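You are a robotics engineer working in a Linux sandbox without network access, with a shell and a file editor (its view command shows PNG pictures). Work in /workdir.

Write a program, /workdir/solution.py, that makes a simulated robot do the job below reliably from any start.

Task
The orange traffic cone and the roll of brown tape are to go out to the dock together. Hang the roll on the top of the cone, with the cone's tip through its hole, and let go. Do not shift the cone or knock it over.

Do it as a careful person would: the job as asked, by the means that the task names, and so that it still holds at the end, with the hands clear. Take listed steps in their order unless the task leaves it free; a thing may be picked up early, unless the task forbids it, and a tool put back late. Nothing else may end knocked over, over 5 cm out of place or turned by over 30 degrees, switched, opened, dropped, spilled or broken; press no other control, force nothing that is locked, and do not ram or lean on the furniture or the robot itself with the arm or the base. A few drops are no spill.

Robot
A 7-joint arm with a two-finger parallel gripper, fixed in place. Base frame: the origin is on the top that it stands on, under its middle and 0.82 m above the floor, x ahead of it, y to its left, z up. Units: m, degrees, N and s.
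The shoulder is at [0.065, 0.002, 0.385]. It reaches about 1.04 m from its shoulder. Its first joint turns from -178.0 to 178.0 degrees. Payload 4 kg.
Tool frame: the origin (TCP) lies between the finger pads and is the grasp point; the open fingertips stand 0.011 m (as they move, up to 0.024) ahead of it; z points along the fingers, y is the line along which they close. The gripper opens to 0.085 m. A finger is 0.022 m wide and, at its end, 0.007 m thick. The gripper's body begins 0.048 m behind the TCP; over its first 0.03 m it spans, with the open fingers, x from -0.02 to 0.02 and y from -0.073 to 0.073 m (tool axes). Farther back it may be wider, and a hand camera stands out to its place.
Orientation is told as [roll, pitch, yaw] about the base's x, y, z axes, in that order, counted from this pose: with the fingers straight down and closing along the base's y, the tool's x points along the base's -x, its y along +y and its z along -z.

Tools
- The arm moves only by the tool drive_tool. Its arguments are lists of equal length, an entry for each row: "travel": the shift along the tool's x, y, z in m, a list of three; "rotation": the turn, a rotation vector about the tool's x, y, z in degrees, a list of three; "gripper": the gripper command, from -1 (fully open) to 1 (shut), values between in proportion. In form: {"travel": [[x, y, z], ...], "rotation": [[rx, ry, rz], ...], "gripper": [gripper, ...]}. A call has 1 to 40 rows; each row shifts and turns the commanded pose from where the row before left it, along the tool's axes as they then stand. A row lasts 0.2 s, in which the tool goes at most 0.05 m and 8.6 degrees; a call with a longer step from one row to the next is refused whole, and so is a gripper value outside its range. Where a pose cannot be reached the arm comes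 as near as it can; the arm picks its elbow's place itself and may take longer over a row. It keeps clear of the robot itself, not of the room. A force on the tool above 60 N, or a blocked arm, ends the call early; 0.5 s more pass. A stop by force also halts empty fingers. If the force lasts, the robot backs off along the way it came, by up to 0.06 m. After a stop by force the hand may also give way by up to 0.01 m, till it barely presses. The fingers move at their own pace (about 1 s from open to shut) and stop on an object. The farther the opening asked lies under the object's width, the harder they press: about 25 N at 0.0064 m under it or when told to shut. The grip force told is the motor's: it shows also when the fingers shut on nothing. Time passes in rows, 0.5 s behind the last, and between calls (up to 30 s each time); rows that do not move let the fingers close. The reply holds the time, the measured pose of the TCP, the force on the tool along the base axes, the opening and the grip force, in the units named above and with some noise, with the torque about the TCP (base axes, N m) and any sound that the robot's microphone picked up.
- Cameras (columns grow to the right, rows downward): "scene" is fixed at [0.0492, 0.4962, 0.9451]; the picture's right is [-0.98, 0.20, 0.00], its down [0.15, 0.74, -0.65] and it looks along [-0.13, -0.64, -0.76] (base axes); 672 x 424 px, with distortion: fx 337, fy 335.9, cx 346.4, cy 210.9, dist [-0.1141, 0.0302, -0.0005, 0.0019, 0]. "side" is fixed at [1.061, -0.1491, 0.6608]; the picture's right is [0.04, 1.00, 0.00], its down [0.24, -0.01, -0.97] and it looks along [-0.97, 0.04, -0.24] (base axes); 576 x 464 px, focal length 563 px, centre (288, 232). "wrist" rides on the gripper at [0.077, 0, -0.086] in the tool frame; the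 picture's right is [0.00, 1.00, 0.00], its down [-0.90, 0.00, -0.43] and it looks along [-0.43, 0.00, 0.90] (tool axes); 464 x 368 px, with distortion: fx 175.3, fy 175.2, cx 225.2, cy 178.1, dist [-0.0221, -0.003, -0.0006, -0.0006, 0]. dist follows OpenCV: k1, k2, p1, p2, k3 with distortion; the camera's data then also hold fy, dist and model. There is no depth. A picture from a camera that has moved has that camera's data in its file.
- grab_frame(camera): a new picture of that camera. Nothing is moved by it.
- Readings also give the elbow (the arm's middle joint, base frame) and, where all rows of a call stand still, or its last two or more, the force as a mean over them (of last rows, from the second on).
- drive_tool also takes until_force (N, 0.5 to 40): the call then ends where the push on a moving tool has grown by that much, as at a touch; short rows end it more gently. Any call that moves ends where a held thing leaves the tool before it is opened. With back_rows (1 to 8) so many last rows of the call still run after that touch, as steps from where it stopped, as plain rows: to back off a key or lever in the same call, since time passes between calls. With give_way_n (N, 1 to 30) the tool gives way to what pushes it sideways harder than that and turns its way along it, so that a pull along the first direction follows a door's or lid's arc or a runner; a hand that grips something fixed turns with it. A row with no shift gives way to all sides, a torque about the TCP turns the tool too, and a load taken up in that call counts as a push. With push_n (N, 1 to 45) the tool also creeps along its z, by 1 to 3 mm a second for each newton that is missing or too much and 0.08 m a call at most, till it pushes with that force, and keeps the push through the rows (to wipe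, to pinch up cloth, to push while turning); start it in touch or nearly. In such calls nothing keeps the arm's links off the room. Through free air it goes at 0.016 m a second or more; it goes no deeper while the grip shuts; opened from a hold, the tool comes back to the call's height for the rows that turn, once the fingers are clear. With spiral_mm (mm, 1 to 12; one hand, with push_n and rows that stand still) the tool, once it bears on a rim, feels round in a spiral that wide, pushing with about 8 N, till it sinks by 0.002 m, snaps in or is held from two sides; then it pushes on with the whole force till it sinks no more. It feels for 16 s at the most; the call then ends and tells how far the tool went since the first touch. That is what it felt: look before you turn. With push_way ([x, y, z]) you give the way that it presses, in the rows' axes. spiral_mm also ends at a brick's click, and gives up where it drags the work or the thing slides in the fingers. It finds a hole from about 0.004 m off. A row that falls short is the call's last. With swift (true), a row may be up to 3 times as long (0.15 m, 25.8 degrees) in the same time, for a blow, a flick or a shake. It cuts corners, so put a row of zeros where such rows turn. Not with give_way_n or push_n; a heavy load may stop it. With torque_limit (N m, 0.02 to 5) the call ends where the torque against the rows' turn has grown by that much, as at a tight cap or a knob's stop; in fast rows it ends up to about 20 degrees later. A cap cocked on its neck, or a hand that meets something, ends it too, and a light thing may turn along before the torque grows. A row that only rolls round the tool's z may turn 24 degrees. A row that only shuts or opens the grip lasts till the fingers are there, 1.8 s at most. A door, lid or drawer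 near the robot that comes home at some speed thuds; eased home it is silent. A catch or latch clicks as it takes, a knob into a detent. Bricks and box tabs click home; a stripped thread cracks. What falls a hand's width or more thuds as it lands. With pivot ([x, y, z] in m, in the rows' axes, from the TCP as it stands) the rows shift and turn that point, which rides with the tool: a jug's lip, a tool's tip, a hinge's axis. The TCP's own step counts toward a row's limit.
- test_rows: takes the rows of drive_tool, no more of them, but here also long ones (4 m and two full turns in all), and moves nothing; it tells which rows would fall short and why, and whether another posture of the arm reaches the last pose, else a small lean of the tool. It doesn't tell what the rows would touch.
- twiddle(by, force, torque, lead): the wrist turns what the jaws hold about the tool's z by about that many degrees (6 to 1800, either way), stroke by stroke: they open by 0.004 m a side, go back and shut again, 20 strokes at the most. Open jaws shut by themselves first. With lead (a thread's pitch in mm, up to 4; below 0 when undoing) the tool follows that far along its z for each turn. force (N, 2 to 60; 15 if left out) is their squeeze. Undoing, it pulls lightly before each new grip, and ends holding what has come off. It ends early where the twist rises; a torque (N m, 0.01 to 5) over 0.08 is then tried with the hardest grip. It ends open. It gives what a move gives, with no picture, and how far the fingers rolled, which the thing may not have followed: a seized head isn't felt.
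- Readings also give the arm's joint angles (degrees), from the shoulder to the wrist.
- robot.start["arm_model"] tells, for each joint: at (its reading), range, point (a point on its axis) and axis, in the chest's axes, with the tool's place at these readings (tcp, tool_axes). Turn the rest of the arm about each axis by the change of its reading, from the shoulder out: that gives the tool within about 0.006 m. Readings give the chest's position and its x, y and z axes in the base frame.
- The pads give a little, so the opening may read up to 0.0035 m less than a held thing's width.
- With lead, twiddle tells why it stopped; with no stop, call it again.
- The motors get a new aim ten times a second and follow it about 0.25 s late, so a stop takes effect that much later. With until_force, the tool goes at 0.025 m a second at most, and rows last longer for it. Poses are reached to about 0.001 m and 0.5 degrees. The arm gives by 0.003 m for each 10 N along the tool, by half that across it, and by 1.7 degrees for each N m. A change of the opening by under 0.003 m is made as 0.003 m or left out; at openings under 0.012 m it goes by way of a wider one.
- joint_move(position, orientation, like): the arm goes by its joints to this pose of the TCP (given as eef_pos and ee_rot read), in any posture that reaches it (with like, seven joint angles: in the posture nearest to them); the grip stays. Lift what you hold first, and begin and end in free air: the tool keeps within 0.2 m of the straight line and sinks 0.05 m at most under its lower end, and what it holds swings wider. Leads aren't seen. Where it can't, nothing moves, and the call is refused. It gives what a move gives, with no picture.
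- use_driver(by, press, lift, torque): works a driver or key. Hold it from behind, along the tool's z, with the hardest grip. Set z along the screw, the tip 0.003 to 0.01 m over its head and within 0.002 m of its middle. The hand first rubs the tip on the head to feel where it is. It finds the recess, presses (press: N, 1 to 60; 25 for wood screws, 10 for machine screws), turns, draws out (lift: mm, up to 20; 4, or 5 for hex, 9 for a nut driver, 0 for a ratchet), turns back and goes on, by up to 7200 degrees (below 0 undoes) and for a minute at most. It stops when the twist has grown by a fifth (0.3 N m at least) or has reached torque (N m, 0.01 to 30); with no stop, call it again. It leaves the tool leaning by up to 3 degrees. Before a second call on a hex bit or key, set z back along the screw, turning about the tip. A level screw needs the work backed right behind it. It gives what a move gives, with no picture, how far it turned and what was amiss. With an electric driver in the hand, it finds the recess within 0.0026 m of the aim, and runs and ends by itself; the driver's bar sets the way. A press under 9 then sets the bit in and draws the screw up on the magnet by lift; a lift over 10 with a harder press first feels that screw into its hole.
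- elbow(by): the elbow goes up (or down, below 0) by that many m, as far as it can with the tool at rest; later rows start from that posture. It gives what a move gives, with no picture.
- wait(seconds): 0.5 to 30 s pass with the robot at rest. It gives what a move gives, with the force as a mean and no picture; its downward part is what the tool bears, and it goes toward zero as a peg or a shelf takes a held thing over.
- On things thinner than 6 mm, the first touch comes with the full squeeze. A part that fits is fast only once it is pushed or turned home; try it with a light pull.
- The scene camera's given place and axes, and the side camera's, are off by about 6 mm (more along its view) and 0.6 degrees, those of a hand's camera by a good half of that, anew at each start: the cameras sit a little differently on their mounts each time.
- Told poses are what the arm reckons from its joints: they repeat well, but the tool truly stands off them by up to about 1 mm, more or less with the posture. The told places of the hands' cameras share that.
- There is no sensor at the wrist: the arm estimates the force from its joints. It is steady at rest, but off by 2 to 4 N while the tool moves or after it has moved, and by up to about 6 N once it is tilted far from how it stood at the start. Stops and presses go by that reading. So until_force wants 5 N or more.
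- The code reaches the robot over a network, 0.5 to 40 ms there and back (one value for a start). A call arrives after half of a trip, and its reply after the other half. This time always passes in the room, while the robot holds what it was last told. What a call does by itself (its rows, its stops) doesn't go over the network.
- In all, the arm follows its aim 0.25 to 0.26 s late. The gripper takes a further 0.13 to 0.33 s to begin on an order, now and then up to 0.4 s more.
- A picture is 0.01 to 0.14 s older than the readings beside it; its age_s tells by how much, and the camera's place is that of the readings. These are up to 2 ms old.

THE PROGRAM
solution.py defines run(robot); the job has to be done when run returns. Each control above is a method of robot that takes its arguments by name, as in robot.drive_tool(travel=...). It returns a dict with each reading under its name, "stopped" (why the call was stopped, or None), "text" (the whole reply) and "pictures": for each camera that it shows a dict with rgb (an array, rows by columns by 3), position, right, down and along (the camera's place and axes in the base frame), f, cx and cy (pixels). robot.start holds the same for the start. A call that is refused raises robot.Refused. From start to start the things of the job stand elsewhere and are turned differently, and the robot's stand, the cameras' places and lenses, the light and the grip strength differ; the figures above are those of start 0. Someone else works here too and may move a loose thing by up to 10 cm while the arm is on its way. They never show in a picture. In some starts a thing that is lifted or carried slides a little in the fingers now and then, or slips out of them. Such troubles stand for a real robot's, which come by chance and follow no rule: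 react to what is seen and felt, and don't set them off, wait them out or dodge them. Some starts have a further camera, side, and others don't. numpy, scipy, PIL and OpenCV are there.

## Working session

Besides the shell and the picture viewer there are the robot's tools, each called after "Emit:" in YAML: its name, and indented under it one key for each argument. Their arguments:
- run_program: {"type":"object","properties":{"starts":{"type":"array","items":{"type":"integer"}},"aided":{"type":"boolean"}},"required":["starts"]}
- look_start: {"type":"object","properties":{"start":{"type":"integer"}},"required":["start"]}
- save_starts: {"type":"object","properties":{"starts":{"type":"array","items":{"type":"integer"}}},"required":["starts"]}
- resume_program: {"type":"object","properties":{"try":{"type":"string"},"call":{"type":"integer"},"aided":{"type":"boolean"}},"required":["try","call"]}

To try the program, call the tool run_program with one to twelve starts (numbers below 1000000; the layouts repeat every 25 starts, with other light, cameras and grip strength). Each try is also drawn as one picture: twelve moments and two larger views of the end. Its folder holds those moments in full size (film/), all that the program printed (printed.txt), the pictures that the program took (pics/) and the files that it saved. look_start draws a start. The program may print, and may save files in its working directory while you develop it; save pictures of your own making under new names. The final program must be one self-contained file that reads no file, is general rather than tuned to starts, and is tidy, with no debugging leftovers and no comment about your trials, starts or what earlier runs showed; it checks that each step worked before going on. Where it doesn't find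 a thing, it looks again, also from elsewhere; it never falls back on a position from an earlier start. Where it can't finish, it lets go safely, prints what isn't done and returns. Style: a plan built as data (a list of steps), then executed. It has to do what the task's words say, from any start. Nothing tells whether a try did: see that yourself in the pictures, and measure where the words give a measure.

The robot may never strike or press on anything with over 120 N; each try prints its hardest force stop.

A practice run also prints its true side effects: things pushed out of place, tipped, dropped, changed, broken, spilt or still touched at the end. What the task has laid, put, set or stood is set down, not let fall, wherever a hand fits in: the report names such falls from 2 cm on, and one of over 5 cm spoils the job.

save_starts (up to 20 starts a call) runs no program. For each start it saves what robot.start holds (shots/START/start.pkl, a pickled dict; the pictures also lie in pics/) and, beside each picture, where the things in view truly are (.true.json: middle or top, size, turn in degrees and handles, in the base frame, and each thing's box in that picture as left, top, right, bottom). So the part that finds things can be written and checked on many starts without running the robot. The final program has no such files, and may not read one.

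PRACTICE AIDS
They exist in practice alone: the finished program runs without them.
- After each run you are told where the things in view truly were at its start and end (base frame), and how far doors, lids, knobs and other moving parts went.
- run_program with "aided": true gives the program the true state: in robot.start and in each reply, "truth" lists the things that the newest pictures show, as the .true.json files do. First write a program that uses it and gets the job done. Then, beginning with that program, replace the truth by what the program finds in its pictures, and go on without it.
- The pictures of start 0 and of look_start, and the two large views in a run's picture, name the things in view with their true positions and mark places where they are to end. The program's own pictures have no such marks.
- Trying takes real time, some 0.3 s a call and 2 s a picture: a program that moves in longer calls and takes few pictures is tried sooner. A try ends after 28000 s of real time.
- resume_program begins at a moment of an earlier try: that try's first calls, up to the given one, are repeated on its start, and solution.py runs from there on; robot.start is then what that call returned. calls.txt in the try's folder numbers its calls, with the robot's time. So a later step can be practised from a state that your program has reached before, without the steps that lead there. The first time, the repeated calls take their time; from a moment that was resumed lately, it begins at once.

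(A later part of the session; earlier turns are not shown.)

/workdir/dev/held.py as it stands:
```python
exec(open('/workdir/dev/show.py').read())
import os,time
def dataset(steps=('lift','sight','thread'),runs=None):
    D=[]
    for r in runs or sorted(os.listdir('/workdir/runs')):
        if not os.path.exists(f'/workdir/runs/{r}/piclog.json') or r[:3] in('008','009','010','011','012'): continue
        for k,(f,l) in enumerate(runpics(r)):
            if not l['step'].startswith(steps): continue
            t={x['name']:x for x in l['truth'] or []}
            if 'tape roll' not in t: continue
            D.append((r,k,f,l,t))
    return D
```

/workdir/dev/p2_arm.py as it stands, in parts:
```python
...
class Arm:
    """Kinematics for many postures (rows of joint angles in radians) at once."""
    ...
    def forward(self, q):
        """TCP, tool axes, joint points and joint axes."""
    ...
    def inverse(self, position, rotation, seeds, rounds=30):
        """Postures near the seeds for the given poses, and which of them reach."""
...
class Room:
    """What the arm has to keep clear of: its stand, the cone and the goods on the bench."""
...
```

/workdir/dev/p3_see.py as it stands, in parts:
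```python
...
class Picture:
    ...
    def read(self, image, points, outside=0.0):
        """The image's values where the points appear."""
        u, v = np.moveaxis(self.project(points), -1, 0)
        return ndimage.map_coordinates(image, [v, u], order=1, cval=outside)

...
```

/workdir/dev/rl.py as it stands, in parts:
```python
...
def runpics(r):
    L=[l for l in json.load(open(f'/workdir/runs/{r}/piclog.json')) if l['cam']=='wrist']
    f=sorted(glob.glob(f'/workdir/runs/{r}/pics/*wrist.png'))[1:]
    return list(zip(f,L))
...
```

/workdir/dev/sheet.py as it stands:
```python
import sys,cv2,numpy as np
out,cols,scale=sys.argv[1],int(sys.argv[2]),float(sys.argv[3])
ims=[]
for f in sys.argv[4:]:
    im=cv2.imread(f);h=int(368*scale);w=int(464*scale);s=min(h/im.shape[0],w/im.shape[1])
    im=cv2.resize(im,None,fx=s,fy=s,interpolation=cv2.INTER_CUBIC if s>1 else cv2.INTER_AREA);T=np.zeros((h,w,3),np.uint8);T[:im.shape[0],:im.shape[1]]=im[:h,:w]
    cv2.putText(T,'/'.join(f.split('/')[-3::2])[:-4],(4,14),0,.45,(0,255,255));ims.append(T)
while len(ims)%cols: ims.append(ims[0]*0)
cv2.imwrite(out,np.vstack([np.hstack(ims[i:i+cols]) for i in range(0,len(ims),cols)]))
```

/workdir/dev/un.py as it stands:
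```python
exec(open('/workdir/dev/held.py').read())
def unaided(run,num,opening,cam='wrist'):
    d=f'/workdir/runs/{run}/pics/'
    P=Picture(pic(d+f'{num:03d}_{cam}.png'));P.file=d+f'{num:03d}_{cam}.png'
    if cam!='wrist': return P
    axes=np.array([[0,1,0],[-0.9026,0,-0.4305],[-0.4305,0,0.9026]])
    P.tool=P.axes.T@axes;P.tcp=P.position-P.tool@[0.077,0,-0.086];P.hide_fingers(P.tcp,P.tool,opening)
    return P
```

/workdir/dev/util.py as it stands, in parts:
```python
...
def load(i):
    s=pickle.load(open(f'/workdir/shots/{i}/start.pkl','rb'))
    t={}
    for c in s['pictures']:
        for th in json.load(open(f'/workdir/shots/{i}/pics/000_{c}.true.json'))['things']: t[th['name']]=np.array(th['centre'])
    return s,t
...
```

Emit:
run_program:
  starts: [221,204,206,211,222,202,210,219]
  aided: true

```text
start 221: the program ran to its end; ended at 320 s after 149 calls; force stops 0; side effects: table tape tipped; picture: runs/037_start221/film.png
truly, at the start (base frame, m): tape roll middle [0.686, 0.205, 0.024], turned -11.0 degrees; traffic cone middle [0.408, 0.058, 0.23], turned -12.0 degrees
truly, at the end (base frame, m): tape roll middle [0.407, 0.06, 0.429], turned -75.0 degrees; traffic cone middle [0.408, 0.058, 0.23], turned -12.0 degrees
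5.5932] [ 57.1248  84.7817  78.3433  46.8934 -36.0662  86.1843 -93.0413] 
   DROP edge [0.6836 0.2019 0.075 ] 
   REFUSED joint_move [0.6903, 0.2667, 0.1278] [59.2, 62.6, 39.6, 94.8, -73.6, -1.6, -91.2] -> {'position': [0.669, 0.251, 0.085], 'orientation': [-0.0, -45.6, -18.4], 'like': [53.296, 64.06, 24.046, 92.191, -101.972, -19.299, -138.553]}
a move was refused: it found no way there; nothing moved
carry the roll to the cone: the roll slipped out of the fingers
   52 survey 0.754 [0.6567 0.2049 0.024 ] [0. 0. 1.] true [0.659 0.206 0.056] 90
   52 survey 1.3167 [0.6609 0.2023 0.0605] [ 0.8706 -0.3093  0.3827] true [0.659 0.206 0.056] 90
   52 grasp [ 0.8706 -0.3093  0.3827] -1 15 120 [ 0.0762 16.689   1.774 ] [  45.0473   69.8982   58.0449   45.378   -28.476    71.9802 -125.5802] 
   56 roll share 0.25/45 w 0.0851 NONE ERR [0.659 0.206 0.056] true tilt 90
lay the roll flat: the roll is not where it was
   66 survey 0.8554 [0.6477 0.2025 0.0586] [0. 0. 1.] true [0.659 0.206 0.056] 90
   66 survey 1.4428 [0.6617 0.2025 0.0605] [ 0.8706 -0.3093  0.3827] true [0.659 0.206 0.056] 90
   66 grasp [ 0.8706 -0.3093  0.3827] -1 15 120 [ 0.0619 16.4323  1.7242] [  42.9003   67.8434   49.0275   44.8646  -19.4372   70.5368 -129.3277] 
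   70 roll share 0.21/45 w 0.0851 NONE ERR [0.659 0.206 0.056] true tilt 90
lay the roll flat: the roll is not where it was
   80 survey 0.7292 [0.6634 0.2008 0.024 ] [0. 0. 1.] true [0.659 0.206 0.056] 90
   80 survey 1.3096 [0.6568 0.2008 0.0555] [-0.8348  0.5506  0.    ] true [0.659 0.206 0.056] 90
   80 grasp [-0.8348  0.5506  0.    ] -1 0 -30 [ 0.0466 15.3419  1.9312] [ 48.9209  52.5112  39.647   80.0208 -35.6594  60.2477  54.0056] 
   84 roll share 0.61/53 w 0.0851 [0.6607 0.2064 0.0562] tilt 89 ERR [1.7 0.4 0.2] true tilt 90
   88 grasp faces 0.0479 roll-cone [252. 148.] z 0.055 tilt 90 cone [0.408 0.058] 0
   94 grasp tilted 0.0479 roll-cone [275. 143.] z 0.061 tilt 134 cone [0.408 0.058] 0
   96 grasp opened 0.0851 roll-cone [269. 153.] z 0.054 tilt 140 cone [0.408 0.058] 0
   100 grasp left 0.0851 roll-cone [264. 161.] z 0.024 tilt 180 cone [0.408 0.058] 0
   111 survey 1.6203 [0.669 0.217 0.024] [0. 0. 1.] true [0.672 0.219 0.024] 180
   111 grasp [-0.2009  0.9796  0.    ] -1 12 [ 0.0661 31.1536  0.7315] [ 43.2229  56.506   37.3773  74.3071 -38.3088  48.9704  12.0417] 
   125 place [-0.6428  0.766   0.    ] [ 0.0616 18.8679  0.236 ] [44.2888 -7.6129 20.1334 83.4224  5.6803 91.142  13.9817] 
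Done: the roll hangs on the cone.

start 204: the program ran to its end; ended at 282 s after 157 calls; force stops 0; side effects: table tape tipped; picture: runs/037_start204/film.png
truly, at the start (base frame, m): tape roll middle [-0.004, -0.366, 0.024], turned 64.0 degrees; traffic cone middle [0.317, 0.167, 0.23], turned 40.0 degrees
truly, at the end (base frame, m): tape roll middle [0.314, 0.167, 0.431], turned -59.0 degrees; traffic cone middle [0.317, 0.167, 0.23], turned 40.0 degrees
   19 survey 1.5764 [-0.0072 -0.3628  0.024 ] [0. 0. 1.] true [-0.004 -0.366  0.024] 0
   19 grasp [0.3158 0.9488 0.    ] -1 42 [ 0.0599 19.9287  4.4382] [  6.2388 -58.5924 127.8998 125.0705   8.9054  30.6212 105.1371] 
   ! 33 drive_tool 52.7 [0.0053, -0.3201, 0.1541] 0.0 stopped in row 8: the held thing left the tool; the commanded pose is now the measured one
lift the roll: the roll slipped out of the fingers
   46 survey 1.5199 [ 0.0294 -0.3672  0.024 ] [0. 0. 1.] true [ 0.023 -0.372  0.024] 0
   46 grasp [0.3158 0.9488 0.    ] -1 42 [ 0.0581 17.9873  4.1284] [-152.5267   47.9722  -30.3092  126.9972  -36.0649   29.8993  144.2698] 
straddle its wall: the roll has moved
   53 grasp [ 0.5506  0.8348 -0.    ] -1 42 [ 0.047  15.1164  5.035 ] [-151.8301   55.8905  -48.613   129.875   -48.6227    4.6835  135.3349] 
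   DROP edge [ 0.0631 -0.4384  0.075 ] 
carry the roll to the cone: the roll slipped out of the fingers
   89 survey 0.7268 [ 0.0799 -0.427   0.024 ] [0. 0. 1.] true [ 0.075 -0.433  0.056] 90
   89 survey 1.4177 [ 0.0735 -0.4373  0.0555] [-0.351  -0.9364  0.    ] true [ 0.075 -0.433  0.056] 90
   89 grasp [ 0.351   0.9364 -0.    ] -1 0 60 [0.0427 5.8556 4.6113] [-66.1334  27.4262  18.9669 127.2847 -18.7016  27.8323  79.195 ] 
   93 roll share 0.63/52 w 0.0852 [ 0.076  -0.4334  0.0541] tilt 90 ERR [ 1.  -0.4 -1.9] true tilt 90
   97 grasp faces 0.0476 roll-cone [-242. -600.] z 0.055 tilt 90 cone [0.317 0.167] 0
   103 grasp tilted 0.0476 roll-cone [-253. -608.] z 0.057 tilt 135 cone [0.317 0.167] 0
   105 grasp opened 0.0852 roll-cone [-261. -601.] z 0.052 tilt 143 cone [0.317 0.167] 0
   109 grasp left 0.0852 roll-cone [-263. -598.] z 0.024 tilt 180 cone [0.317 0.167] 0
   120 survey 1.5656 [ 0.0589 -0.4322  0.024 ] [0. 0. 1.] true [ 0.054 -0.431  0.024] 180
   120 grasp [0.3158 0.9488 0.    ] -1 12 [ 0.0598 24.1908  0.5455] [-117.5706   36.6489  -27.3313  119.3999   10.1279   24.7144   67.8947] 
   133 place [-0.9397 -0.342   0.    ] [ 0.0611 15.4884  0.4705] [ 30.312  -12.8288   5.2062  87.9837  -9.4899  96.2485  77.4264] 
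   ! 150 drive_tool 275.7 [0.2668, 0.1522, 0.4724] 0.0212 stopped in row 7: the force on the tool changed by as much as was asked; the commanded pose now lies on the row's line, as far along as the tool got
Done: the roll hangs on the cone.

start 206: the program ran to its end; ended at 299 s after 150 calls; force stops 0; side effects: table tape tipped; picture: runs/037_start206/film.png
truly, at the start (base frame, m): tape roll middle [0.557, -0.461, 0.024], turned -64.0 degrees; traffic cone middle [0.407, -0.161, 0.23], turned 135.0 degrees
truly, at the end (base frame, m): tape roll middle [0.405, -0.162, 0.429], turned -2.0 degrees; traffic cone middle [0.407, -0.161, 0.23], turned 135.0 degrees
   18 survey 1.5684 [ 0.5592 -0.4611  0.024 ] [0. 0. 1.] true [ 0.557 -0.461  0.024] 0
   18 grasp [0.3158 0.9488 0.    ] -1 42 [ 0.0568 42.9319  4.4922] [-56.3494  50.1059 -11.9256 102.0347  58.3017 -14.6425 -28.3103] 
   DROP edge [ 0.5576 -0.4594  0.075 ] 
carry the roll to the cone: the roll slipped out of the fingers
   56 survey 0.7533 [ 0.5361 -0.4183  0.024 ] [0. 0. 1.] true [ 0.546 -0.428  0.056] 90
   56 survey 1.2709 [ 0.5461 -0.4274  0.0555] [-0.8348  0.5506  0.    ] true [ 0.546 -0.428  0.056] 90
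   56 grasp [-0.8348  0.5506  0.    ] -1 15 0 [ 0.0486 17.0937  1.5804] [-68.3556  51.7418 -25.997   80.2708   7.0403  55.8385 103.1362] 
   60 roll share 0.45/50 w 0.0851 NONE ERR [ 0.546 -0.428  0.056] true tilt 90
lay the roll flat: the roll is not where it was
   70 survey 0.7597 [ 0.5349 -0.4232  0.024 ] [0. 0. 1.] true [ 0.546 -0.428  0.056] 90
   70 survey 1.412 [ 0.5458 -0.4256  0.0555] [-0.8348  0.5506  0.    ] true [ 0.546 -0.428  0.056] 90
   70 grasp [-0.8348  0.5506  0.    ] -1 15 0 [ 0.0486 17.4812  1.484 ] [-65.3405  50.4    -20.1905  80.8196   1.428   55.3521 107.2445] 
   74 roll share 0.48/50 w 0.0851 NONE ERR [ 0.546 -0.428  0.056] true tilt 90
lay the roll flat: the roll is not where it was
   84 survey 0.7014 [ 0.5525 -0.4256  0.024 ] [0. 0. 1.] true [ 0.546 -0.428  0.056] 90
   84 survey 1.3382 [ 0.5464 -0.4261  0.0555] [-0.8348  0.5506  0.    ] true [ 0.546 -0.428  0.056] 90
   84 grasp [-0.8348  0.5506  0.    ] 1 -15 0 [ 0.0486 17.1814  1.6953] [-70.7035  52.8523 -30.8932  80.3481  11.7999  56.1708 -80.5213] 
   88 roll share 0.60/53 w 0.0851 [ 0.5461 -0.4297  0.0535] tilt 90 ERR [ 0.1 -1.7 -2.5] true tilt 90
   92 grasp faces 0.0476 roll-cone [ 140. -268.] z 0.056 tilt 90 cone [ 0.407 -0.161] 0
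   98 grasp tilted 0.0476 roll-cone [ 150. -295.] z 0.061 tilt 135 cone [ 0.407 -0.161] 0
   100 grasp opened 0.0851 roll-cone [ 138. -294.] z 0.054 tilt 140 cone [ 0.407 -0.161] 0
   104 grasp left 0.0851 roll-cone [ 138. -294.] z 0.054 tilt 140 cone [ 0.407 -0.161] 0
   114 survey 1.587 [ 0.5328 -0.4554  0.024 ] [0. 0. 1.] true [ 0.545 -0.455  0.054] 140
   114 grasp [-0.9488  0.3158  0.    ] 1 12 [ 0.0613 30.4504  0.5071] [-50.9006  54.7514 -21.8156  72.9035  35.861   55.6178 -90.9002] 
   127 place [-0.9848  0.1736  0.    ] [ 0.0612 16.6208  0.2635] [  5.7621  -3.8826  20.8241  80.624   12.8838  94.7997 -77.317 ] 
Done: the roll hangs on the cone.

start 211: the program ran to its end; ended at 445 s after 265 calls; force stops 0; side effects: table tape tipped; picture: runs/037_start211/film.png
truly, at the start (base frame, m): tape roll middle [0.309, 0.643, 0.024], turned -119.0 degrees; traffic cone middle [0.223, 0.215, 0.23], turned -103.0 degrees
truly, at the end (base frame, m): tape roll middle [0.225, 0.213, 0.43], turned -60.0 degrees; traffic cone middle [0.223, 0.215, 0.23], turned -103.0 degrees
.37  0.654 0.056] 90
   122 survey 1.4625 [0.3602 0.6528 0.0555] [-0.7225 -0.6913  0.    ] true [0.37  0.654 0.056] 90
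   122 grasp [ 0.4561 -0.4767  0.7515] -1 30 [ 0.0089 36.6947  7.4116] [ 87.7387  74.3362 -12.5411  98.6345 107.0574  79.9289  63.8335] 
   137 place [-0.866 -0.5    0.   ] [ 0.0576 15.8933  0.6469] [ 71.9817 -28.1812  24.3137  99.401  -12.2179  87.912   53.0914] 
   ! 138 joint_move 241.5 [0.3578, 0.4902, 0.2476] 0.0 heard: thud / stopped: the held thing left the tool; the commanded pose is now the measured one
carry the roll to the cone: the roll slipped out of the fingers
   149 survey 1.5168 [0.3974 0.4555 0.024 ] [0. 0. 1.] true [0.372 0.648 0.153] 94
   149 grasp [-0.8942 -0.4476  0.    ] -1 12 [ 0.0433 40.8201  2.2106] [ 16.9646  59.5869 -58.829   93.6401  51.0323  50.5646  26.6474] 
   ! 161 drive_tool 276.7 [0.3624, 0.4261, 0.1127] 0.0 stopped in row 5: the held thing left the tool; the commanded pose is now the measured one
lift the roll: the roll slipped out of the fingers
   173 survey 1.5555 [0.4059 0.4551 0.024 ] [0. 0. 1.] true [0.398 0.447 0.024] 180
   173 grasp [-0.9982  0.0594  0.    ] -1 20 [ 0.0469 41.368   2.4252] [ 13.9347  60.4584 -62.7611 102.7551  71.0581  41.1195 -20.649 ] 
   ! 185 drive_tool 315.8 [0.3484, 0.4507, 0.1242] 0.0 stopped in row 6: the held thing left the tool; the commanded pose is now the measured one
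lift the roll: the roll slipped out of the fingers
   197 survey 1.5598 [0.4129 0.4203 0.024 ] [0. 0. 1.] true [0.398 0.447 0.024] 180
   197 grasp [ 0.6638 -0.7479  0.    ] 1 12 [ 0.0498 43.0079  1.6826] [ 14.1373  55.7363 -54.7583  98.0158  65.8012  49.1206 -55.4173] 
lift the roll: the roll has slid in the fingers
   ! 213 drive_tool 363.5 [0.4383, 0.3961, 0.0585] 0.0224 stopped in row 20: the force on the tool changed by as much as was asked; the commanded pose now lies on the row's line, as far along as the tool got
   228 survey 1.5785 [0.4042 0.4244 0.024 ] [0. 0. 1.] true [0.414 0.426 0.111] 167
   228 grasp [ 0.8348 -0.5506  0.    ] 1 12 [ 0.0474 41.978   1.9898] [ 14.5253  55.6099 -52.9957  95.9561  60.5874  46.3465 -35.5395] 
   242 place [ 0.5   -0.866  0.   ] [ 0.0621 12.8372  0.7845] [ 55.3434 -16.9924  12.9098  90.2347  -0.9491  94.1733  -5.1122] 
   ! 258 drive_tool 439.0 [0.2537, 0.1718, 0.4746] 0.0212 stopped in row 10: the force on the tool changed by as much as was asked; the commanded pose now lies on the row's line, as far along as the tool got
Done: the roll hangs on the cone.

start 222: the program ran to its end; ended at 222 s after 126 calls; force stops 0; side effects: table tape tipped; picture: runs/037_start222/film.png
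truly, at the start (base frame, m): tape roll middle [0.636, 0.06, 0.024], turned 82.0 degrees; traffic cone middle [0.338, 0.04, 0.23], turned -46.0 degrees
truly, at the end (base frame, m): tape roll middle [0.338, 0.037, 0.43], turned -169.0 degrees; traffic cone middle [0.338, 0.04, 0.23], turned -46.0 degrees
   15 survey 1.5719 [0.6372 0.0615 0.024 ] [0. 0. 1.] true [0.636 0.06  0.024] 0
   15 grasp [ 0.7479  0.6638 -0.    ] -1 42 [ 0.0458 37.0724  5.5854] [ 64.9512  80.4811  79.1794  90.0236 -55.6186  42.8681 -37.8642] 
straddle its wall: the roll has moved
   22 grasp [ 0.6638 -0.7479  0.    ] 1 42 [ 0.0598 33.5993  4.4805] [-53.1291  60.6427 -51.2015 111.4007  51.5568   4.8252  19.2736] 
   DROP edge [0.5827 0.0287 0.075 ] 
carry the roll to the cone: the roll slipped out of the fingers
   59 survey 0.6689 [0.5456 0.0622 0.0763] [0. 0. 1.] true [0.56  0.046 0.055] 90
   59 survey 1.1222 [0.5526 0.049  0.0555] [ 0.09   -0.9959  0.    ] true [0.56  0.046 0.055] 90
   59 grasp [-0.09    0.9959 -0.    ] -1 0 0 [ 0.0445 17.1715  1.9962] [ 58.7615  81.0007  97.9593  93.1534 -80.5004  97.348   40.7886] 
   64 roll share 0.64/50 w 0.0851 [0.5596 0.0436 0.0564] tilt 90 ERR [-0.4 -2.4  1.4] true tilt 90
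   68 grasp faces 0.0475 roll-cone [222.   5.] z 0.055 tilt 90 cone [0.338 0.04 ] 0
   74 grasp tilted 0.0475 roll-cone [246. -11.] z 0.061 tilt 135 cone [0.338 0.04 ] 0
   76 grasp opened 0.0851 roll-cone [243.   1.] z 0.054 tilt 140 cone [0.338 0.04 ] 0
   80 grasp left 0.0851 roll-cone [243.   1.] z 0.054 tilt 140 cone [0.338 0.04 ] 0
   90 survey 1.578 [0.5802 0.0507 0.024 ] [0. 0. 1.] true [0.581 0.041 0.054] 140
   90 grasp [ 0.9488 -0.3158 -0.    ] 1 12 [ 0.0627 35.7608  0.7234] [-29.4046  59.7575 -51.9489  83.5217  41.1725  52.7282  43.4843] 
   104 place [-0.342  -0.9397  0.    ] [ 0.0606 14.8872  0.3737] [ 10.8525 -15.5191   9.4768  89.3423   0.3591  93.4793 -18.2311] 
Done: the roll hangs on the cone.

start 202: the program ran to its end; ended at 235 s after 127 calls; force stops 0; side effects: none; picture: runs/037_start202/film.png
truly, at the start (base frame, m): tape roll middle [0.677, 0.129, 0.024], turned 175.0 degrees; traffic cone middle [0.329, 0.021, 0.23], turned 147.0 degrees
truly, at the end (base frame, m): tape roll middle [0.328, 0.023, 0.43], turned -21.0 degrees; traffic cone middle [0.329, 0.021, 0.23], turned 147.0 degrees
   15 survey 1.5181 [0.6813 0.1354 0.024 ] [0. 0. 1.] true [0.677 0.129 0.024] 0
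   15 grasp [0.0594 0.9982 0.    ] -1 42 [ 0.028  38.7852  7.6243] [ 45.9841  51.8112  31.9809 106.2128   7.2171  -9.5518 -43.9174] 
   DROP edge [0.6765 0.1307 0.075 ] 
carry the roll to the cone: the roll slipped out of the fingers
   50 survey 0.8317 [0.6785 0.1625 0.024 ] [0. 0. 1.] true [0.667 0.159 0.056] 90
   50 survey 1.3747 [0.6726 0.161  0.0555] [-0.8348  0.5506  0.    ] true [0.667 0.159 0.056] 90
   50 grasp [ 0.8348 -0.5506 -0.    ] 1 30 -120 [ 0.0077 16.3456  8.1172] [-34.3685  76.7684 -70.2687  69.133   53.481   50.8323  33.9791] 
   57 roll share 0.51/50 w 0.0847 [0.6671 0.159  0.0593] tilt 91 ERR [ 0.1 -0.   3.3] true tilt 90
   61 grasp faces 0.0475 roll-cone [338. 138.] z 0.056 tilt 90 cone [0.329 0.021] 0
   ! 65 drive_tool 146.5 [0.6452, 0.1287, 0.0987] 0.0475 TRUE CONE GAP 0.017
   ! 66 drive_tool 148.8 [0.6413, 0.1335, 0.0908] 0.0483 TRUE CONE GAP -0.000
   67 grasp tilted 0.0483 roll-cone [351. 114.] z 0.057 tilt 46 cone [0.329 0.021] 0
   ! 68 drive_tool 150.6 [0.6423, 0.1332, 0.0907] 0.0851 TRUE CONE GAP -0.001
   69 grasp opened 0.0851 roll-cone [343. 106.] z 0.052 tilt 37 cone [0.329 0.021] 0
   ! 70 drive_tool 152.3 [0.6337, 0.1273, 0.0785] 0.0851 the upper arm leant on something, up to 150 N / stopped in row 7: the arm was blocked (hand on something outside); the commanded pose is now the measured one / TRUE CONE GAP -0.007
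   ! 71 drive_tool 153.0 [0.634, 0.1276, 0.0823] 0.0851 the upper arm leant on something, up to 16 N / stopped in row 1: the arm was blocked (hand on something outside); the commanded pose is now the measured one / TRUE CONE GAP -0.005
   72 grasp left 0.0851 roll-cone [345. 105.] z 0.048 tilt 30 cone [0.328 0.022] 0
   ! 76 joint_move 157.6 [0.6857, 0.1476, 0.2703] 0.0851 the upper arm leant on something, up to 23 N
   ! 77 joint_move 160.0 [0.6342, 0.1272, 0.0815] 0.0851 TRUE CONE GAP -0.004
lay the roll flat: the arm met something on its way
   89 survey 1.5417 [0.6761 0.1337 0.024 ] [0. 0. 1.] true [0.677 0.13  0.024] 0
   89 grasp [ 0.8942  0.4476 -0.    ] -1 30 [ 0.0507 21.3437  3.3744] [ 46.8098  72.5313  57.6801  55.1353 -26.4154  65.0375 -74.8386] 
   106 place [-0.5    0.866  0.   ] [ 0.0482 16.1877  1.5439] [ 56.5163 -28.5468  14.0733  98.7415  19.343   85.8007 -17.0409] 
Done: the roll hangs on the cone.

start 210: the program ran to its end; ended at 215 s after 118 calls; force stops 0; side effects: none; picture: runs/037_start210/film.png
truly, at the start (base frame, m): tape roll middle [0.704, 0.195, 0.024], turned 44.0 degrees; traffic cone middle [0.319, 0.12, 0.23], turned -108.0 degrees
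truly, at the end (base frame, m): tape roll middle [0.317, 0.12, 0.429], turned -71.0 degrees; traffic cone middle [0.319, 0.12, 0.23], turned -108.0 degrees
   14 survey 1.5672 [0.6976 0.195  0.024 ] [0. 0. 1.] true [0.704 0.195 0.024] 0
   14 grasp [-0.9488  0.3158  0.    ] -1 42 [ 0.0458 37.7468  5.6711] [ -4.9091  54.0709  -9.1507  89.5154 -59.2865  38.215  120.5821] 
   DROP edge [0.703  0.1934 0.075 ] 
carry the roll to the cone: the roll slipped out of the fingers
   49 survey 0.9719 [0.6919 0.2064 0.024 ] [0. 0. 1.] true [0.686 0.198 0.055] 90
   49 survey 1.472 [0.6871 0.2063 0.0555] [-0.351  -0.9364  0.    ] true [0.686 0.198 0.055] 90
   49 grasp [ 0.351   0.9364 -0.    ] -1 30 60 [ 0.0294 28.5123  4.9381] [ 67.7382  75.2568  72.1622  69.0245 -54.9142  52.3177 -29.7311] 
   55 roll share 0.68/51 w 0.0851 [0.6839 0.2012 0.0553] tilt 90 ERR [-2.1  3.2  0.3] true tilt 90
   59 grasp faces 0.048 roll-cone [367.  80.] z 0.055 tilt 90 cone [0.319 0.12 ] 0
   ! 64 drive_tool 136.7 [0.669, 0.1954, 0.0872] 0.048 TRUE CONE GAP 0.019
   65 grasp tilted 0.048 roll-cone [386.  76.] z 0.06 tilt 45 cone [0.319 0.12 ] 0
   ! 66 drive_tool 138.4 [0.669, 0.1955, 0.0871] 0.0847 TRUE CONE GAP 0.019
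   67 grasp opened 0.0847 roll-cone [376.  81.] z 0.053 tilt 38 cone [0.319 0.12 ] 0
   ! 68 drive_tool 141.2 [0.6533, 0.2083, 0.0584] 0.0847 TRUE CONE GAP 0.018
   71 grasp left 0.0847 roll-cone [369.  88.] z 0.024 tilt 0 cone [0.319 0.12 ] 0
   82 survey 1.5864 [0.6887 0.2031 0.024 ] [0. 0. 1.] true [0.688 0.208 0.024] 0
   82 grasp [-0.9796 -0.2009  0.    ] -1 12 [ 0.06   26.9129  0.6692] [-10.9825  68.4407 -58.3622  65.8257  44.8799  66.8586  62.0081] 
   96 place [-0.9397  0.342   0.    ] [ 0.0604 16.5362  0.3226] [ 24.7059 -16.0079  -1.8525  89.8202  -4.1045  93.1369  41.3859] 
Done: the roll hangs on the cone.

start 219: the program ran to its end; ended at 212 s after 118 calls; force stops 0; side effects: table tape tipped; picture: runs/037_start219/film.png
truly, at the start (base frame, m): tape roll middle [0.658, 0.049, 0.024], turned 147.0 degrees; traffic cone middle [0.321, 0.105, 0.23], turned 13.0 degrees
truly, at the end (base frame, m): tape roll middle [0.321, 0.103, 0.43], turned 164.0 degrees; traffic cone middle [0.321, 0.105, 0.23], turned 13.0 degrees
   15 survey 1.5788 [0.6571 0.0475 0.024 ] [0. 0. 1.] true [0.658 0.049 0.024] 0
   15 grasp [-0.7479 -0.6638  0.    ] 1 42 [ 0.0442 38.6542  6.4685] [ 61.7289  69.4867  67.9042 106.3441 -55.6287  23.8564 -26.0856] 
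   DROP edge [0.654  0.0498 0.075 ] 
carry the roll to the cone: the roll slipped out of the fingers
   51 survey 0.7986 [0.0899 0.1694 0.024 ] [0. 0. 1.] true [0.636 0.043 0.056] 90
   51 survey 1.008 [0.6351 0.0478 0.0555] [ 0.5132 -0.8583  0.    ] true [0.636 0.043 0.056] 90
   51 grasp [-0.5132  0.8583 -0.    ] 1 -15 0 [ 0.0214 33.3902  4.4272] [  27.0055   37.624    21.0676  109.285   -42.3791   26.5984 -123.8299] 
   56 roll share 0.63/52 w 0.0848 [0.6345 0.045  0.0583] tilt 90 ERR [-1.5  2.   2.3] true tilt 90
   60 grasp faces 0.048 roll-cone [314. -60.] z 0.055 tilt 91 cone [0.321 0.105] 0
   66 grasp tilted 0.048 roll-cone [335. -57.] z 0.062 tilt 135 cone [0.321 0.105] 0
   68 grasp opened 0.0853 roll-cone [330. -46.] z 0.054 tilt 140 cone [0.321 0.105] 0
   72 grasp left 0.0853 roll-cone [330. -46.] z 0.054 tilt 140 cone [0.321 0.105] 0
   83 survey 1.5867 [0.6496 0.07   0.024 ] [0. 0. 1.] true [0.651 0.059 0.054] 140
   83 grasp [-0.5506 -0.8348  0.    ] 1 12 [ 0.0631 39.3012  0.5968] [-15.39    52.2676 -40.234   90.6024  55.2106  49.7649 -82.1455] 
   96 place [-0. -1.  0.] [ 0.0604 15.3315  0.345 ] [ 22.5343 -14.9437   9.8874  88.8381  -0.9866  92.7275 -10.7656] 
Done: the roll hangs on the cone.
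```

```bash
cd /workdir/runs/037_start202; ls film; sed -n 50,80p calls.txt | tr '\n' ';'; python3 - <<'EOF'
import json
for l in json.load(open('piclog.json')):
    if l['step'].startswith('lay'): print(l['cam'],l['reading'])
EOF
```

```text
00_0s.png
01_1s.png
02_22s.png
03_36s.png
04_56s.png
05_68s.png
06_110s.png
07_142s.png
08_160s.png
09_180s.png
10_213s.png
11_235s.png
50 76.1 s grab_frame;51 104.3 s drive_tool;52 107.6 s joint_move;53 110.1 s joint_move;54 112.0 s joint_move;55 113.9 s joint_move;56 115.8 s joint_move;57 115.9 s grab_frame;58 132.9 s drive_tool;59 136.4 s drive_tool;60 138.9 s drive_tool;61 138.9 s grab_frame;62 139.7 s drive_tool;63 142.0 s drive_tool;64 144.3 s drive_tool;65 146.5 s drive_tool;66 148.8 s drive_tool;67 148.8 s grab_frame;68 150.6 s drive_tool;69 150.6 s grab_frame;70 152.3 s drive_tool;71 153.0 s drive_tool;72 153.1 s grab_frame;73 153.1 s grab_frame;74 153.2 s grab_frame;75 153.2 s grab_frame;76 157.6 s joint_move;77 160.0 s joint_move;78 160.0 s grab_frame;79 160.1 s grab_frame;80 160.1 s grab_frame;wrist {'eef_pos': [0.7411, 0.0479, 0.1534], 'ee_rot': [0.1, 29.7, -123.5], 'grip_width': 0.0847, 'joint angles': [-33.9, 75.6, -68.0, 69.2, 51.1, 49.6, 34.9]}
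wrist {'eef_pos': [0.6582, 0.1392, 0.0972], 'ee_rot': [-0.8, 30.2, -115.7], 'grip_width': 0.0475, 'joint angles': [-31.0, 75.7, -62.6, 86.3, 57.3, 36.6, 26.5]}
wrist {'eef_pos': [0.6413, 0.1335, 0.0908], 'ee_rot': [-49.9, 20.2, 102.1], 'grip_width': 0.0483, 'joint angles': [16.5, 61.4, -10.2, 119.0, -31.0, -57.1, -54.7]}
wrist {'eef_pos': [0.6423, 0.1332, 0.0907], 'ee_rot': [-49.9, 20.2, 102.2], 'grip_width': 0.0851, 'joint angles': [16.4, 61.4, -10.2, 118.9, -30.9, -56.9, -54.6]}
wrist {'eef_pos': [0.634, 0.1276, 0.0823], 'ee_rot': [-49.6, 20.5, 102.0], 'grip_width': 0.0851, 'joint angles': [16.5, 62.6, -9.8, 119.9, -30.4, -58.6, -55.8]}
scene {'eef_pos': [0.634, 0.1276, 0.0823], 'ee_rot': [-49.6, 20.5, 102.0], 'grip_width': 0.0851, 'joint angles': [16.5, 62.6, -9.8, 119.9, -30.4, -58.6, -55.8]}
wrist {'eef_pos': [0.634, 0.1276, 0.0823], 'ee_rot': [-49.6, 20.5, 102.0], 'grip_width': 0.0851, 'joint angles': [16.5, 62.6, -9.8, 119.9, -30.4, -58.6, -55.8]}
side {'eef_pos': [0.634, 0.1276, 0.0823], 'ee_rot': [-49.6, 20.5, 102.0], 'grip_width': 0.0851, 'joint angles': [16.5, 62.6, -9.8, 119.9, -30.4, -58.6, -55.8]}
```

View /workdir/runs/037_start202/film.png

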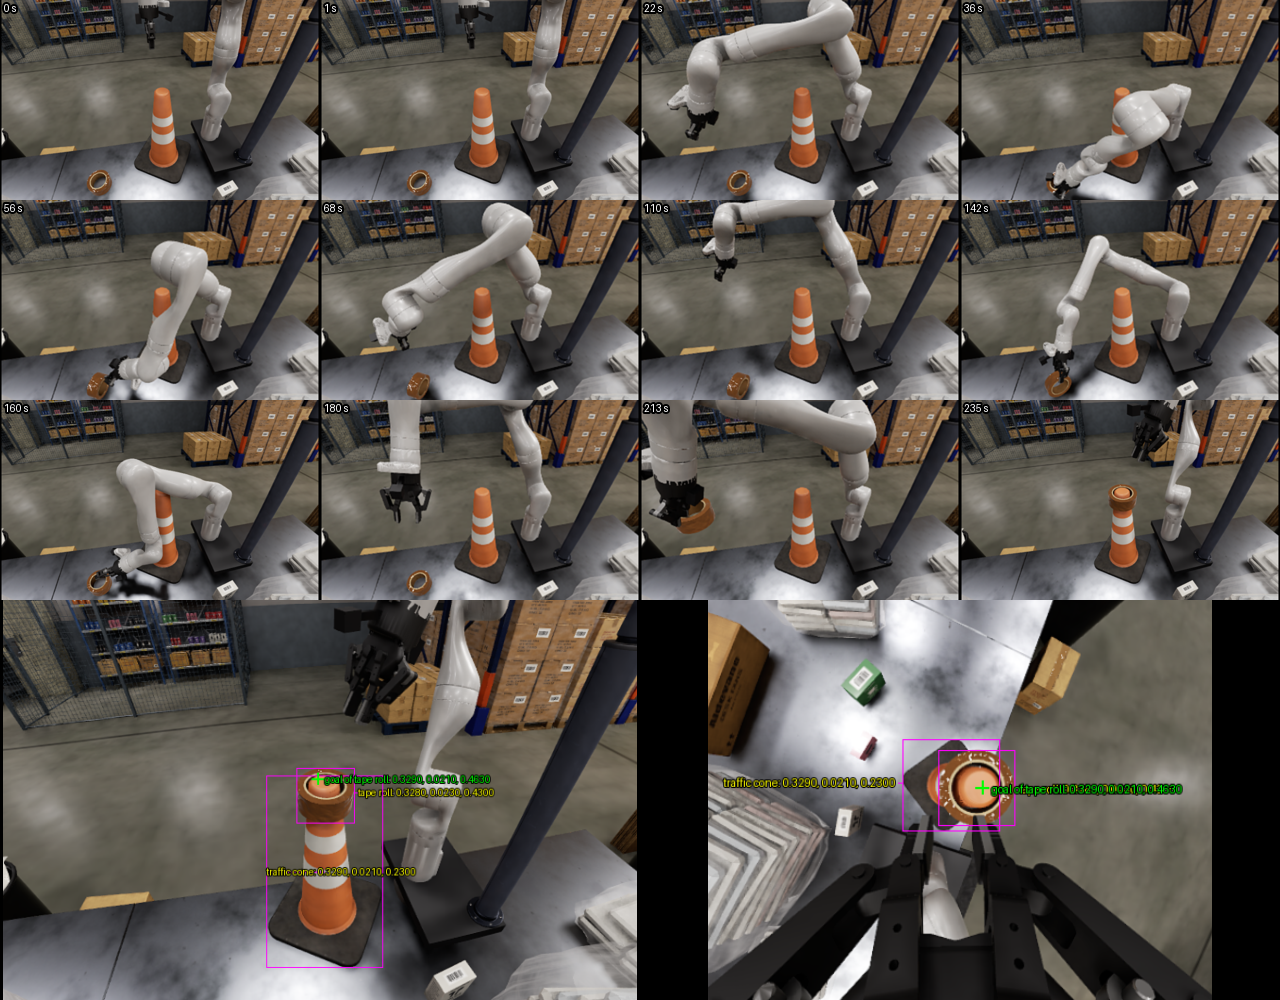

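```bash
cd /workdir/dev; cat > t29.py <<'EOF'
exec(open('/workdir/dev/un.py').read())
import json
np.set_printoptions(precision=0,suppress=True,linewidth=200)
s,_=load(0);arm=Arm(s);room=Room(arm);room.cone_margin=0
def elbow(q): return arm.forward(q)[2][0,3]
for run in sorted(os.listdir('/workdir/runs')):
    if run[:3] not in ('035','036','037'): continue
    L=[l for l in json.load(open(f'/workdir/runs/{run}/piclog.json')) if l['cam']=='wrist']
    for a,b in zip(L,L[1:]):
        qa,qb=(np.radians(x['reading']['joint angles']) for x in (a,b))
        pa,pb=(np.array(x['reading']['eef_pos']) for x in (a,b))
        ok=(b['step'].startswith(('straddle','lift')) or (a['step']==b['step'] and b['step'].startswith('lay') and pb[2]<0.12 and b['reading']['grip_width']<0.06))
        if not ok or np.abs(qa-qb).max()<0.02: continue
        (ta,Ra,_,_),(tb,Rb,_,_)=arm.forward(qa),arm.forward(qb)
        rv=Rotation.from_matrix(Rb[0]@Ra[0].T).as_rotvec();q=qa
        for k in np.linspace(0,1,30)[1:]: q,_=arm.inverse(ta+k*(tb-ta),Rotation.from_rotvec(rv*k).as_matrix()@Ra,q,rounds=4)
        print(run,b['step'][:6],'move %3.0fmm %3.0fdeg'%(1e3*np.linalg.norm(tb-ta),np.degrees(np.linalg.norm(rv))),'elbow err',1e3*(elbow(qb)-elbow(q)),np.degrees(qb-q[0]) if np.linalg.norm(elbow(qb)-elbow(q))>0.01 else '',np.degrees(qb) if np.linalg.norm(elbow(qb)-elbow(q))>0.01 else '')
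EOF
python3 t29.py
```

```text
035_start119 lay th move 125mm  45deg elbow err [-1. -5. -4.]  
035_start119 lay th move   9mm  45deg elbow err [1. 1. 1.]  
035_start119 stradd move  64mm   1deg elbow err [0. 1. 1.]  
035_start119 stradd move  37mm   1deg elbow err [-0. -3. -3.]  
035_start119 lift t move 102mm   1deg elbow err [-0.  1.  1.]  
036_start204 stradd move  66mm   1deg elbow err [ 0.  0. -0.]  
036_start204 stradd move  66mm   1deg elbow err [-1. -0.  1.]  
036_start204 stradd move  35mm   1deg elbow err [-0. -0.  0.]  
036_start204 lift t move 100mm   1deg elbow err [-1.  0.  1.]  
036_start206 stradd move  64mm   0deg elbow err [2. 2. 1.]  
036_start206 stradd move  34mm   1deg elbow err [-1. -2. -1.]  
036_start206 lift t move 101mm   0deg elbow err [-0. -0. -0.]  
036_start211 stradd move  67mm   1deg elbow err [ 1. -0.  1.]  
036_start211 stradd move  35mm   0deg elbow err [ 0. -0.  0.]  
036_start211 lift t move 102mm   1deg elbow err [-1.  1. -1.]  
036_start211 stradd move  65mm   0deg elbow err [ 0. -0.  0.]  
036_start211 stradd move  34mm   0deg elbow err [-0.  0. -0.]  
036_start211 lift t move 101mm   0deg elbow err [-0.  0. -0.]  
036_start212 stradd move  67mm   1deg elbow err [ 0. -0. -0.]  
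036_start212 stradd move  65mm   1deg elbow err [-0.  1.  1.]  
036_start212 stradd move  35mm   1deg elbow err [-0.  1.  0.]  
036_start212 lift t move 104mm   0deg elbow err [ 0. -2. -1.]  
036_start212 stradd move  62mm   8deg elbow err [-0. -0. -0.]  
036_start212 stradd move  34mm   1deg elbow err [-0. -2. -0.]  
036_start212 lift t move 102mm   1deg elbow err [-0.  1.  0.]  
036_start217 stradd move  64mm   0deg elbow err [ 0. -1.  1.]  
036_start217 stradd move  37mm   0deg elbow err [-1.  3. -2.]  
036_start217 lift t move 101mm   0deg elbow err [ 0. -2.  2.]  
036_start218 stradd move  65mm   1deg elbow err [-0.  0. -0.]  
036_start218 stradd move  64mm   0deg elbow err [-0.  0. -0.]  
036_start218 stradd move  34mm   1deg elbow err [-0.  0. -0.]  
036_start218 lift t move 100mm   1deg elbow err [-0.  0. -0.]  
036_start221 stradd move  66mm   0deg elbow err [ 1. -2.  3.]  
036_start221 stradd move  34mm   0deg elbow err [ 0. -1.  2.]  
036_start221 lift t move  99mm   0deg elbow err [-0.  0. -0.]  
036_start222 stradd move  64mm   0deg elbow err [0. 2. 2.]  
036_start222 stradd move  37mm   1deg elbow err [-0. -2. -2.]  
036_start222 lift t move 103mm   1deg elbow err [ 0. -1. -1.]  
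037_start202 stradd move  65mm   0deg elbow err [ 1. -1.  1.]  
037_start202 stradd move  34mm   0deg elbow err [ 0. -1.  0.]  
037_start202 lift t move 101mm   1deg elbow err [ 1. -1.  1.]  
037_start202 lay th move 135mm   8deg elbow err [0. 0. 0.]  
037_start202 lay th move  20mm 125deg elbow err [-27.  80.  28.] [ 13.  -4.  17.   0.   2.   9. -16.] [ 16.  61. -10. 119. -31. -57. -55.]
037_start202 stradd move  66mm   1deg elbow err [ 0. -1.  1.]  
037_start202 stradd move  35mm   0deg elbow err [ 0. -0.  1.]  
037_start202 lift t move 102mm   0deg elbow err [ 1. -1.  2.]  
037_start204 stradd move  65mm   0deg elbow err [-1.  2. -2.]  
037_start204 stradd move  36mm   1deg elbow err [-0.  0. -0.]  
037_start204 stradd move  66mm   1deg elbow err [-1.  1. -1.]  
037_start204 stradd move  66mm   1deg elbow err [ 1. -1.  1.]  
037_start204 stradd move  34mm   1deg elbow err [ 1. -1.  1.]  
037_start204 lift t move 102mm   1deg elbow err [ 0. -0.  0.]  
037_start204 lay th move 136mm   5deg elbow err [-1. -0.  0.]  
037_start204 lay th move  40mm  73deg elbow err [ 17. -16.  17.] [  3.  -3.   5.   0.  13.  -4. -14.] [-150.   64.  -35.  130.   51.  -17.  127.]
037_start204 stradd move  66mm   1deg elbow err [-0.  0. -0.]  
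037_start204 stradd move  34mm   0deg elbow err [-0.  0. -0.]  
037_start204 lift t move 101mm   1deg elbow err [-0.  0. -0.]  
037_start206 stradd move  65mm   0deg elbow err [-1. -1. -0.]  
037_start206 stradd move  34mm   1deg elbow err [-0. -0. -0.]  
037_start206 lift t move 100mm   1deg elbow err [1. 1. 0.]  
037_start206 lay th move 143mm   7deg elbow err [-1. -1. -0.]  
037_start206 lay th move  23mm  45deg elbow err [0. 0. 0.]  
037_start206 stradd move  65mm   1deg elbow err [2. 2. 1.]  
037_start206 stradd move  34mm   1deg elbow err [-2. -2. -1.]  
037_start206 lift t move 100mm   1deg elbow err [0. 1. 0.]  
037_start210 stradd move  65mm   0deg elbow err [-0. -2. -1.]  
037_start210 stradd move  36mm   0deg elbow err [-0. -1. -0.]  
037_start210 lift t move 102mm   1deg elbow err [-0.  3.  0.]  
037_start210 lay th move 145mm   8deg elbow err [-1.  2. -2.]  
037_start210 lay th move  14mm  74deg elbow err [ 4. -5.  2.]  
037_start210 stradd move  65mm   1deg elbow err [-0.  1.  2.]  
037_start210 stradd move  36mm   0deg elbow err [-0.  1.  1.]  
037_start210 lift t move 102mm   0deg elbow err [ 0. -0. -1.]  
037_start211 stradd move  65mm   0deg elbow err [ 1. -0.  0.]  
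037_start211 stradd move  35mm   1deg elbow err [ 1. -0.  0.]  
037_start211 stradd move  65mm   0deg elbow err [-2.  1. -1.]  
037_start211 stradd move  35mm   1deg elbow err [ 1. -0.  0.]  
037_start211 lift t move 101mm   1deg elbow err [ 2. -1.  0.]  
037_start211 stradd move  65mm   0deg elbow err [ 0. -0.  0.]  
037_start211 stradd move  35mm   1deg elbow err [ 0. -0.  0.]  
037_start211 stradd move  68mm   0deg elbow err [ 1. -0.  0.]  
037_start211 stradd move  35mm   0deg elbow err [ 0. -0.  0.]  
037_start211 lift t move 103mm   0deg elbow err [-2.  1. -1.]  
037_start211 stradd move  69mm   9deg elbow err [-2.  0.  0.]  
037_start211 stradd move  33mm   1deg elbow err [-1.  0.  0.]  
037_start211 lift t move 101mm   1deg elbow err [ 1. -0. -0.]  
037_start211 stradd move  65mm   0deg elbow err [-1.  1.  2.]  
037_start211 stradd move  36mm   0deg elbow err [ 1. -1. -2.]  
037_start211 stradd move  65mm   0deg elbow err [-0.  0.  0.]  
037_start211 stradd move  35mm   1deg elbow err [-1.  1.  1.]  
037_start211 stradd move  66mm   0deg elbow err [-0.  0.  0.]  
037_start211 stradd move  36mm   1deg elbow err [-1.  1.  1.]  
037_start211 lift t move 101mm   1deg elbow err [ 0. -0. -0.]  
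037_start211 stradd move  68mm   1deg elbow err [-2.  2.  2.]  
037_start211 stradd move  35mm   1deg elbow err [ 2. -2. -2.]  
037_start211 lift t move 101mm   0deg elbow err [-0.  0.  0.]  
037_start219 stradd move  65mm   1deg elbow err [ 1. -1.  2.]  
037_start219 stradd move  36mm   0deg elbow err [ 0. -0.  1.]  
037_start219 lift t move 103mm   1deg elbow err [ 1. -1.  3.]  
037_start219 lay th move 136mm  11deg elbow err [-0.  2. -0.]  
037_start219 lay th move  34mm  45deg elbow err [ 0. -0.  0.]  
037_start219 stradd move  64mm   0deg elbow err [ 0. -1. -0.]  
037_start219 stradd move  36mm   1deg elbow err [ 0. -2. -1.]  
037_start219 lift t move 102mm   0deg elbow err [-0.  2.  1.]  
037_start221 stradd move  66mm   0deg elbow err [ 1. -0.  2.]  
037_start221 stradd move  34mm   0deg elbow err [ 0. -0.  1.]  
037_start221 lift t move 100mm   1deg elbow err [-0.  0. -0.]  
037_start221 lay th move 139mm   9deg elbow err [ 0. -1.  0.]  
037_start221 lay th move  22mm  53deg elbow err [-1.  1. -2.]  
037_start221 stradd move  65mm   0deg elbow err [-0.  1. -1.]  
037_start221 stradd move  35mm   0deg elbow err [ 1. -1.  1.]  
037_start221 lift t move 100mm   0deg elbow err [-0.  0. -0.]  
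037_start222 stradd move  66mm   0deg elbow err [-1.  0. -2.]  
037_start222 stradd move  64mm   0deg elbow err [-0. -0. -0.]  
037_start222 stradd move  34mm   0deg elbow err [-0. -0. -0.]  
037_start222 lift t move 102mm   1deg elbow err [0. 0. 0.]  
037_start222 lay th move 143mm  12deg elbow err [-0. -1.  6.]  
037_start222 lay th move  21mm  45deg elbow err [ 0. -1. -3.]  
037_start222 stradd move  65mm   0deg elbow err [0. 1. 1.]  
037_start222 stradd move  35mm   0deg elbow err [0. 1. 1.]  
037_start222 lift t move 101mm   1deg elbow err [ 0. -1. -1.]  
```

```bash
cd /workdir/dev; cat > t30.py <<'EOF'
exec(open('/workdir/dev/un.py').read())
fs=[]
for run in sorted(os.listdir('/workdir/runs')):
    if run[:3]!='037': continue
    for f,l in runpics(run):
        if l['step'].startswith('lay') and l['cam']=='wrist' and 0.14<l['reading']['eef_pos'][2]<0.25 and l['reading']['grip_width']>0.08:
            t=[x for x in l['truth'] or [] if x['name']=='tape roll']
            if t and abs(t[0]['tilt']-90)<5: fs.append(f)
print(' '.join(fs))
EOF
python3 sheet.py /tmp/v.png 4 1 $(python3 t30.py)
```

```text
(no output)
```

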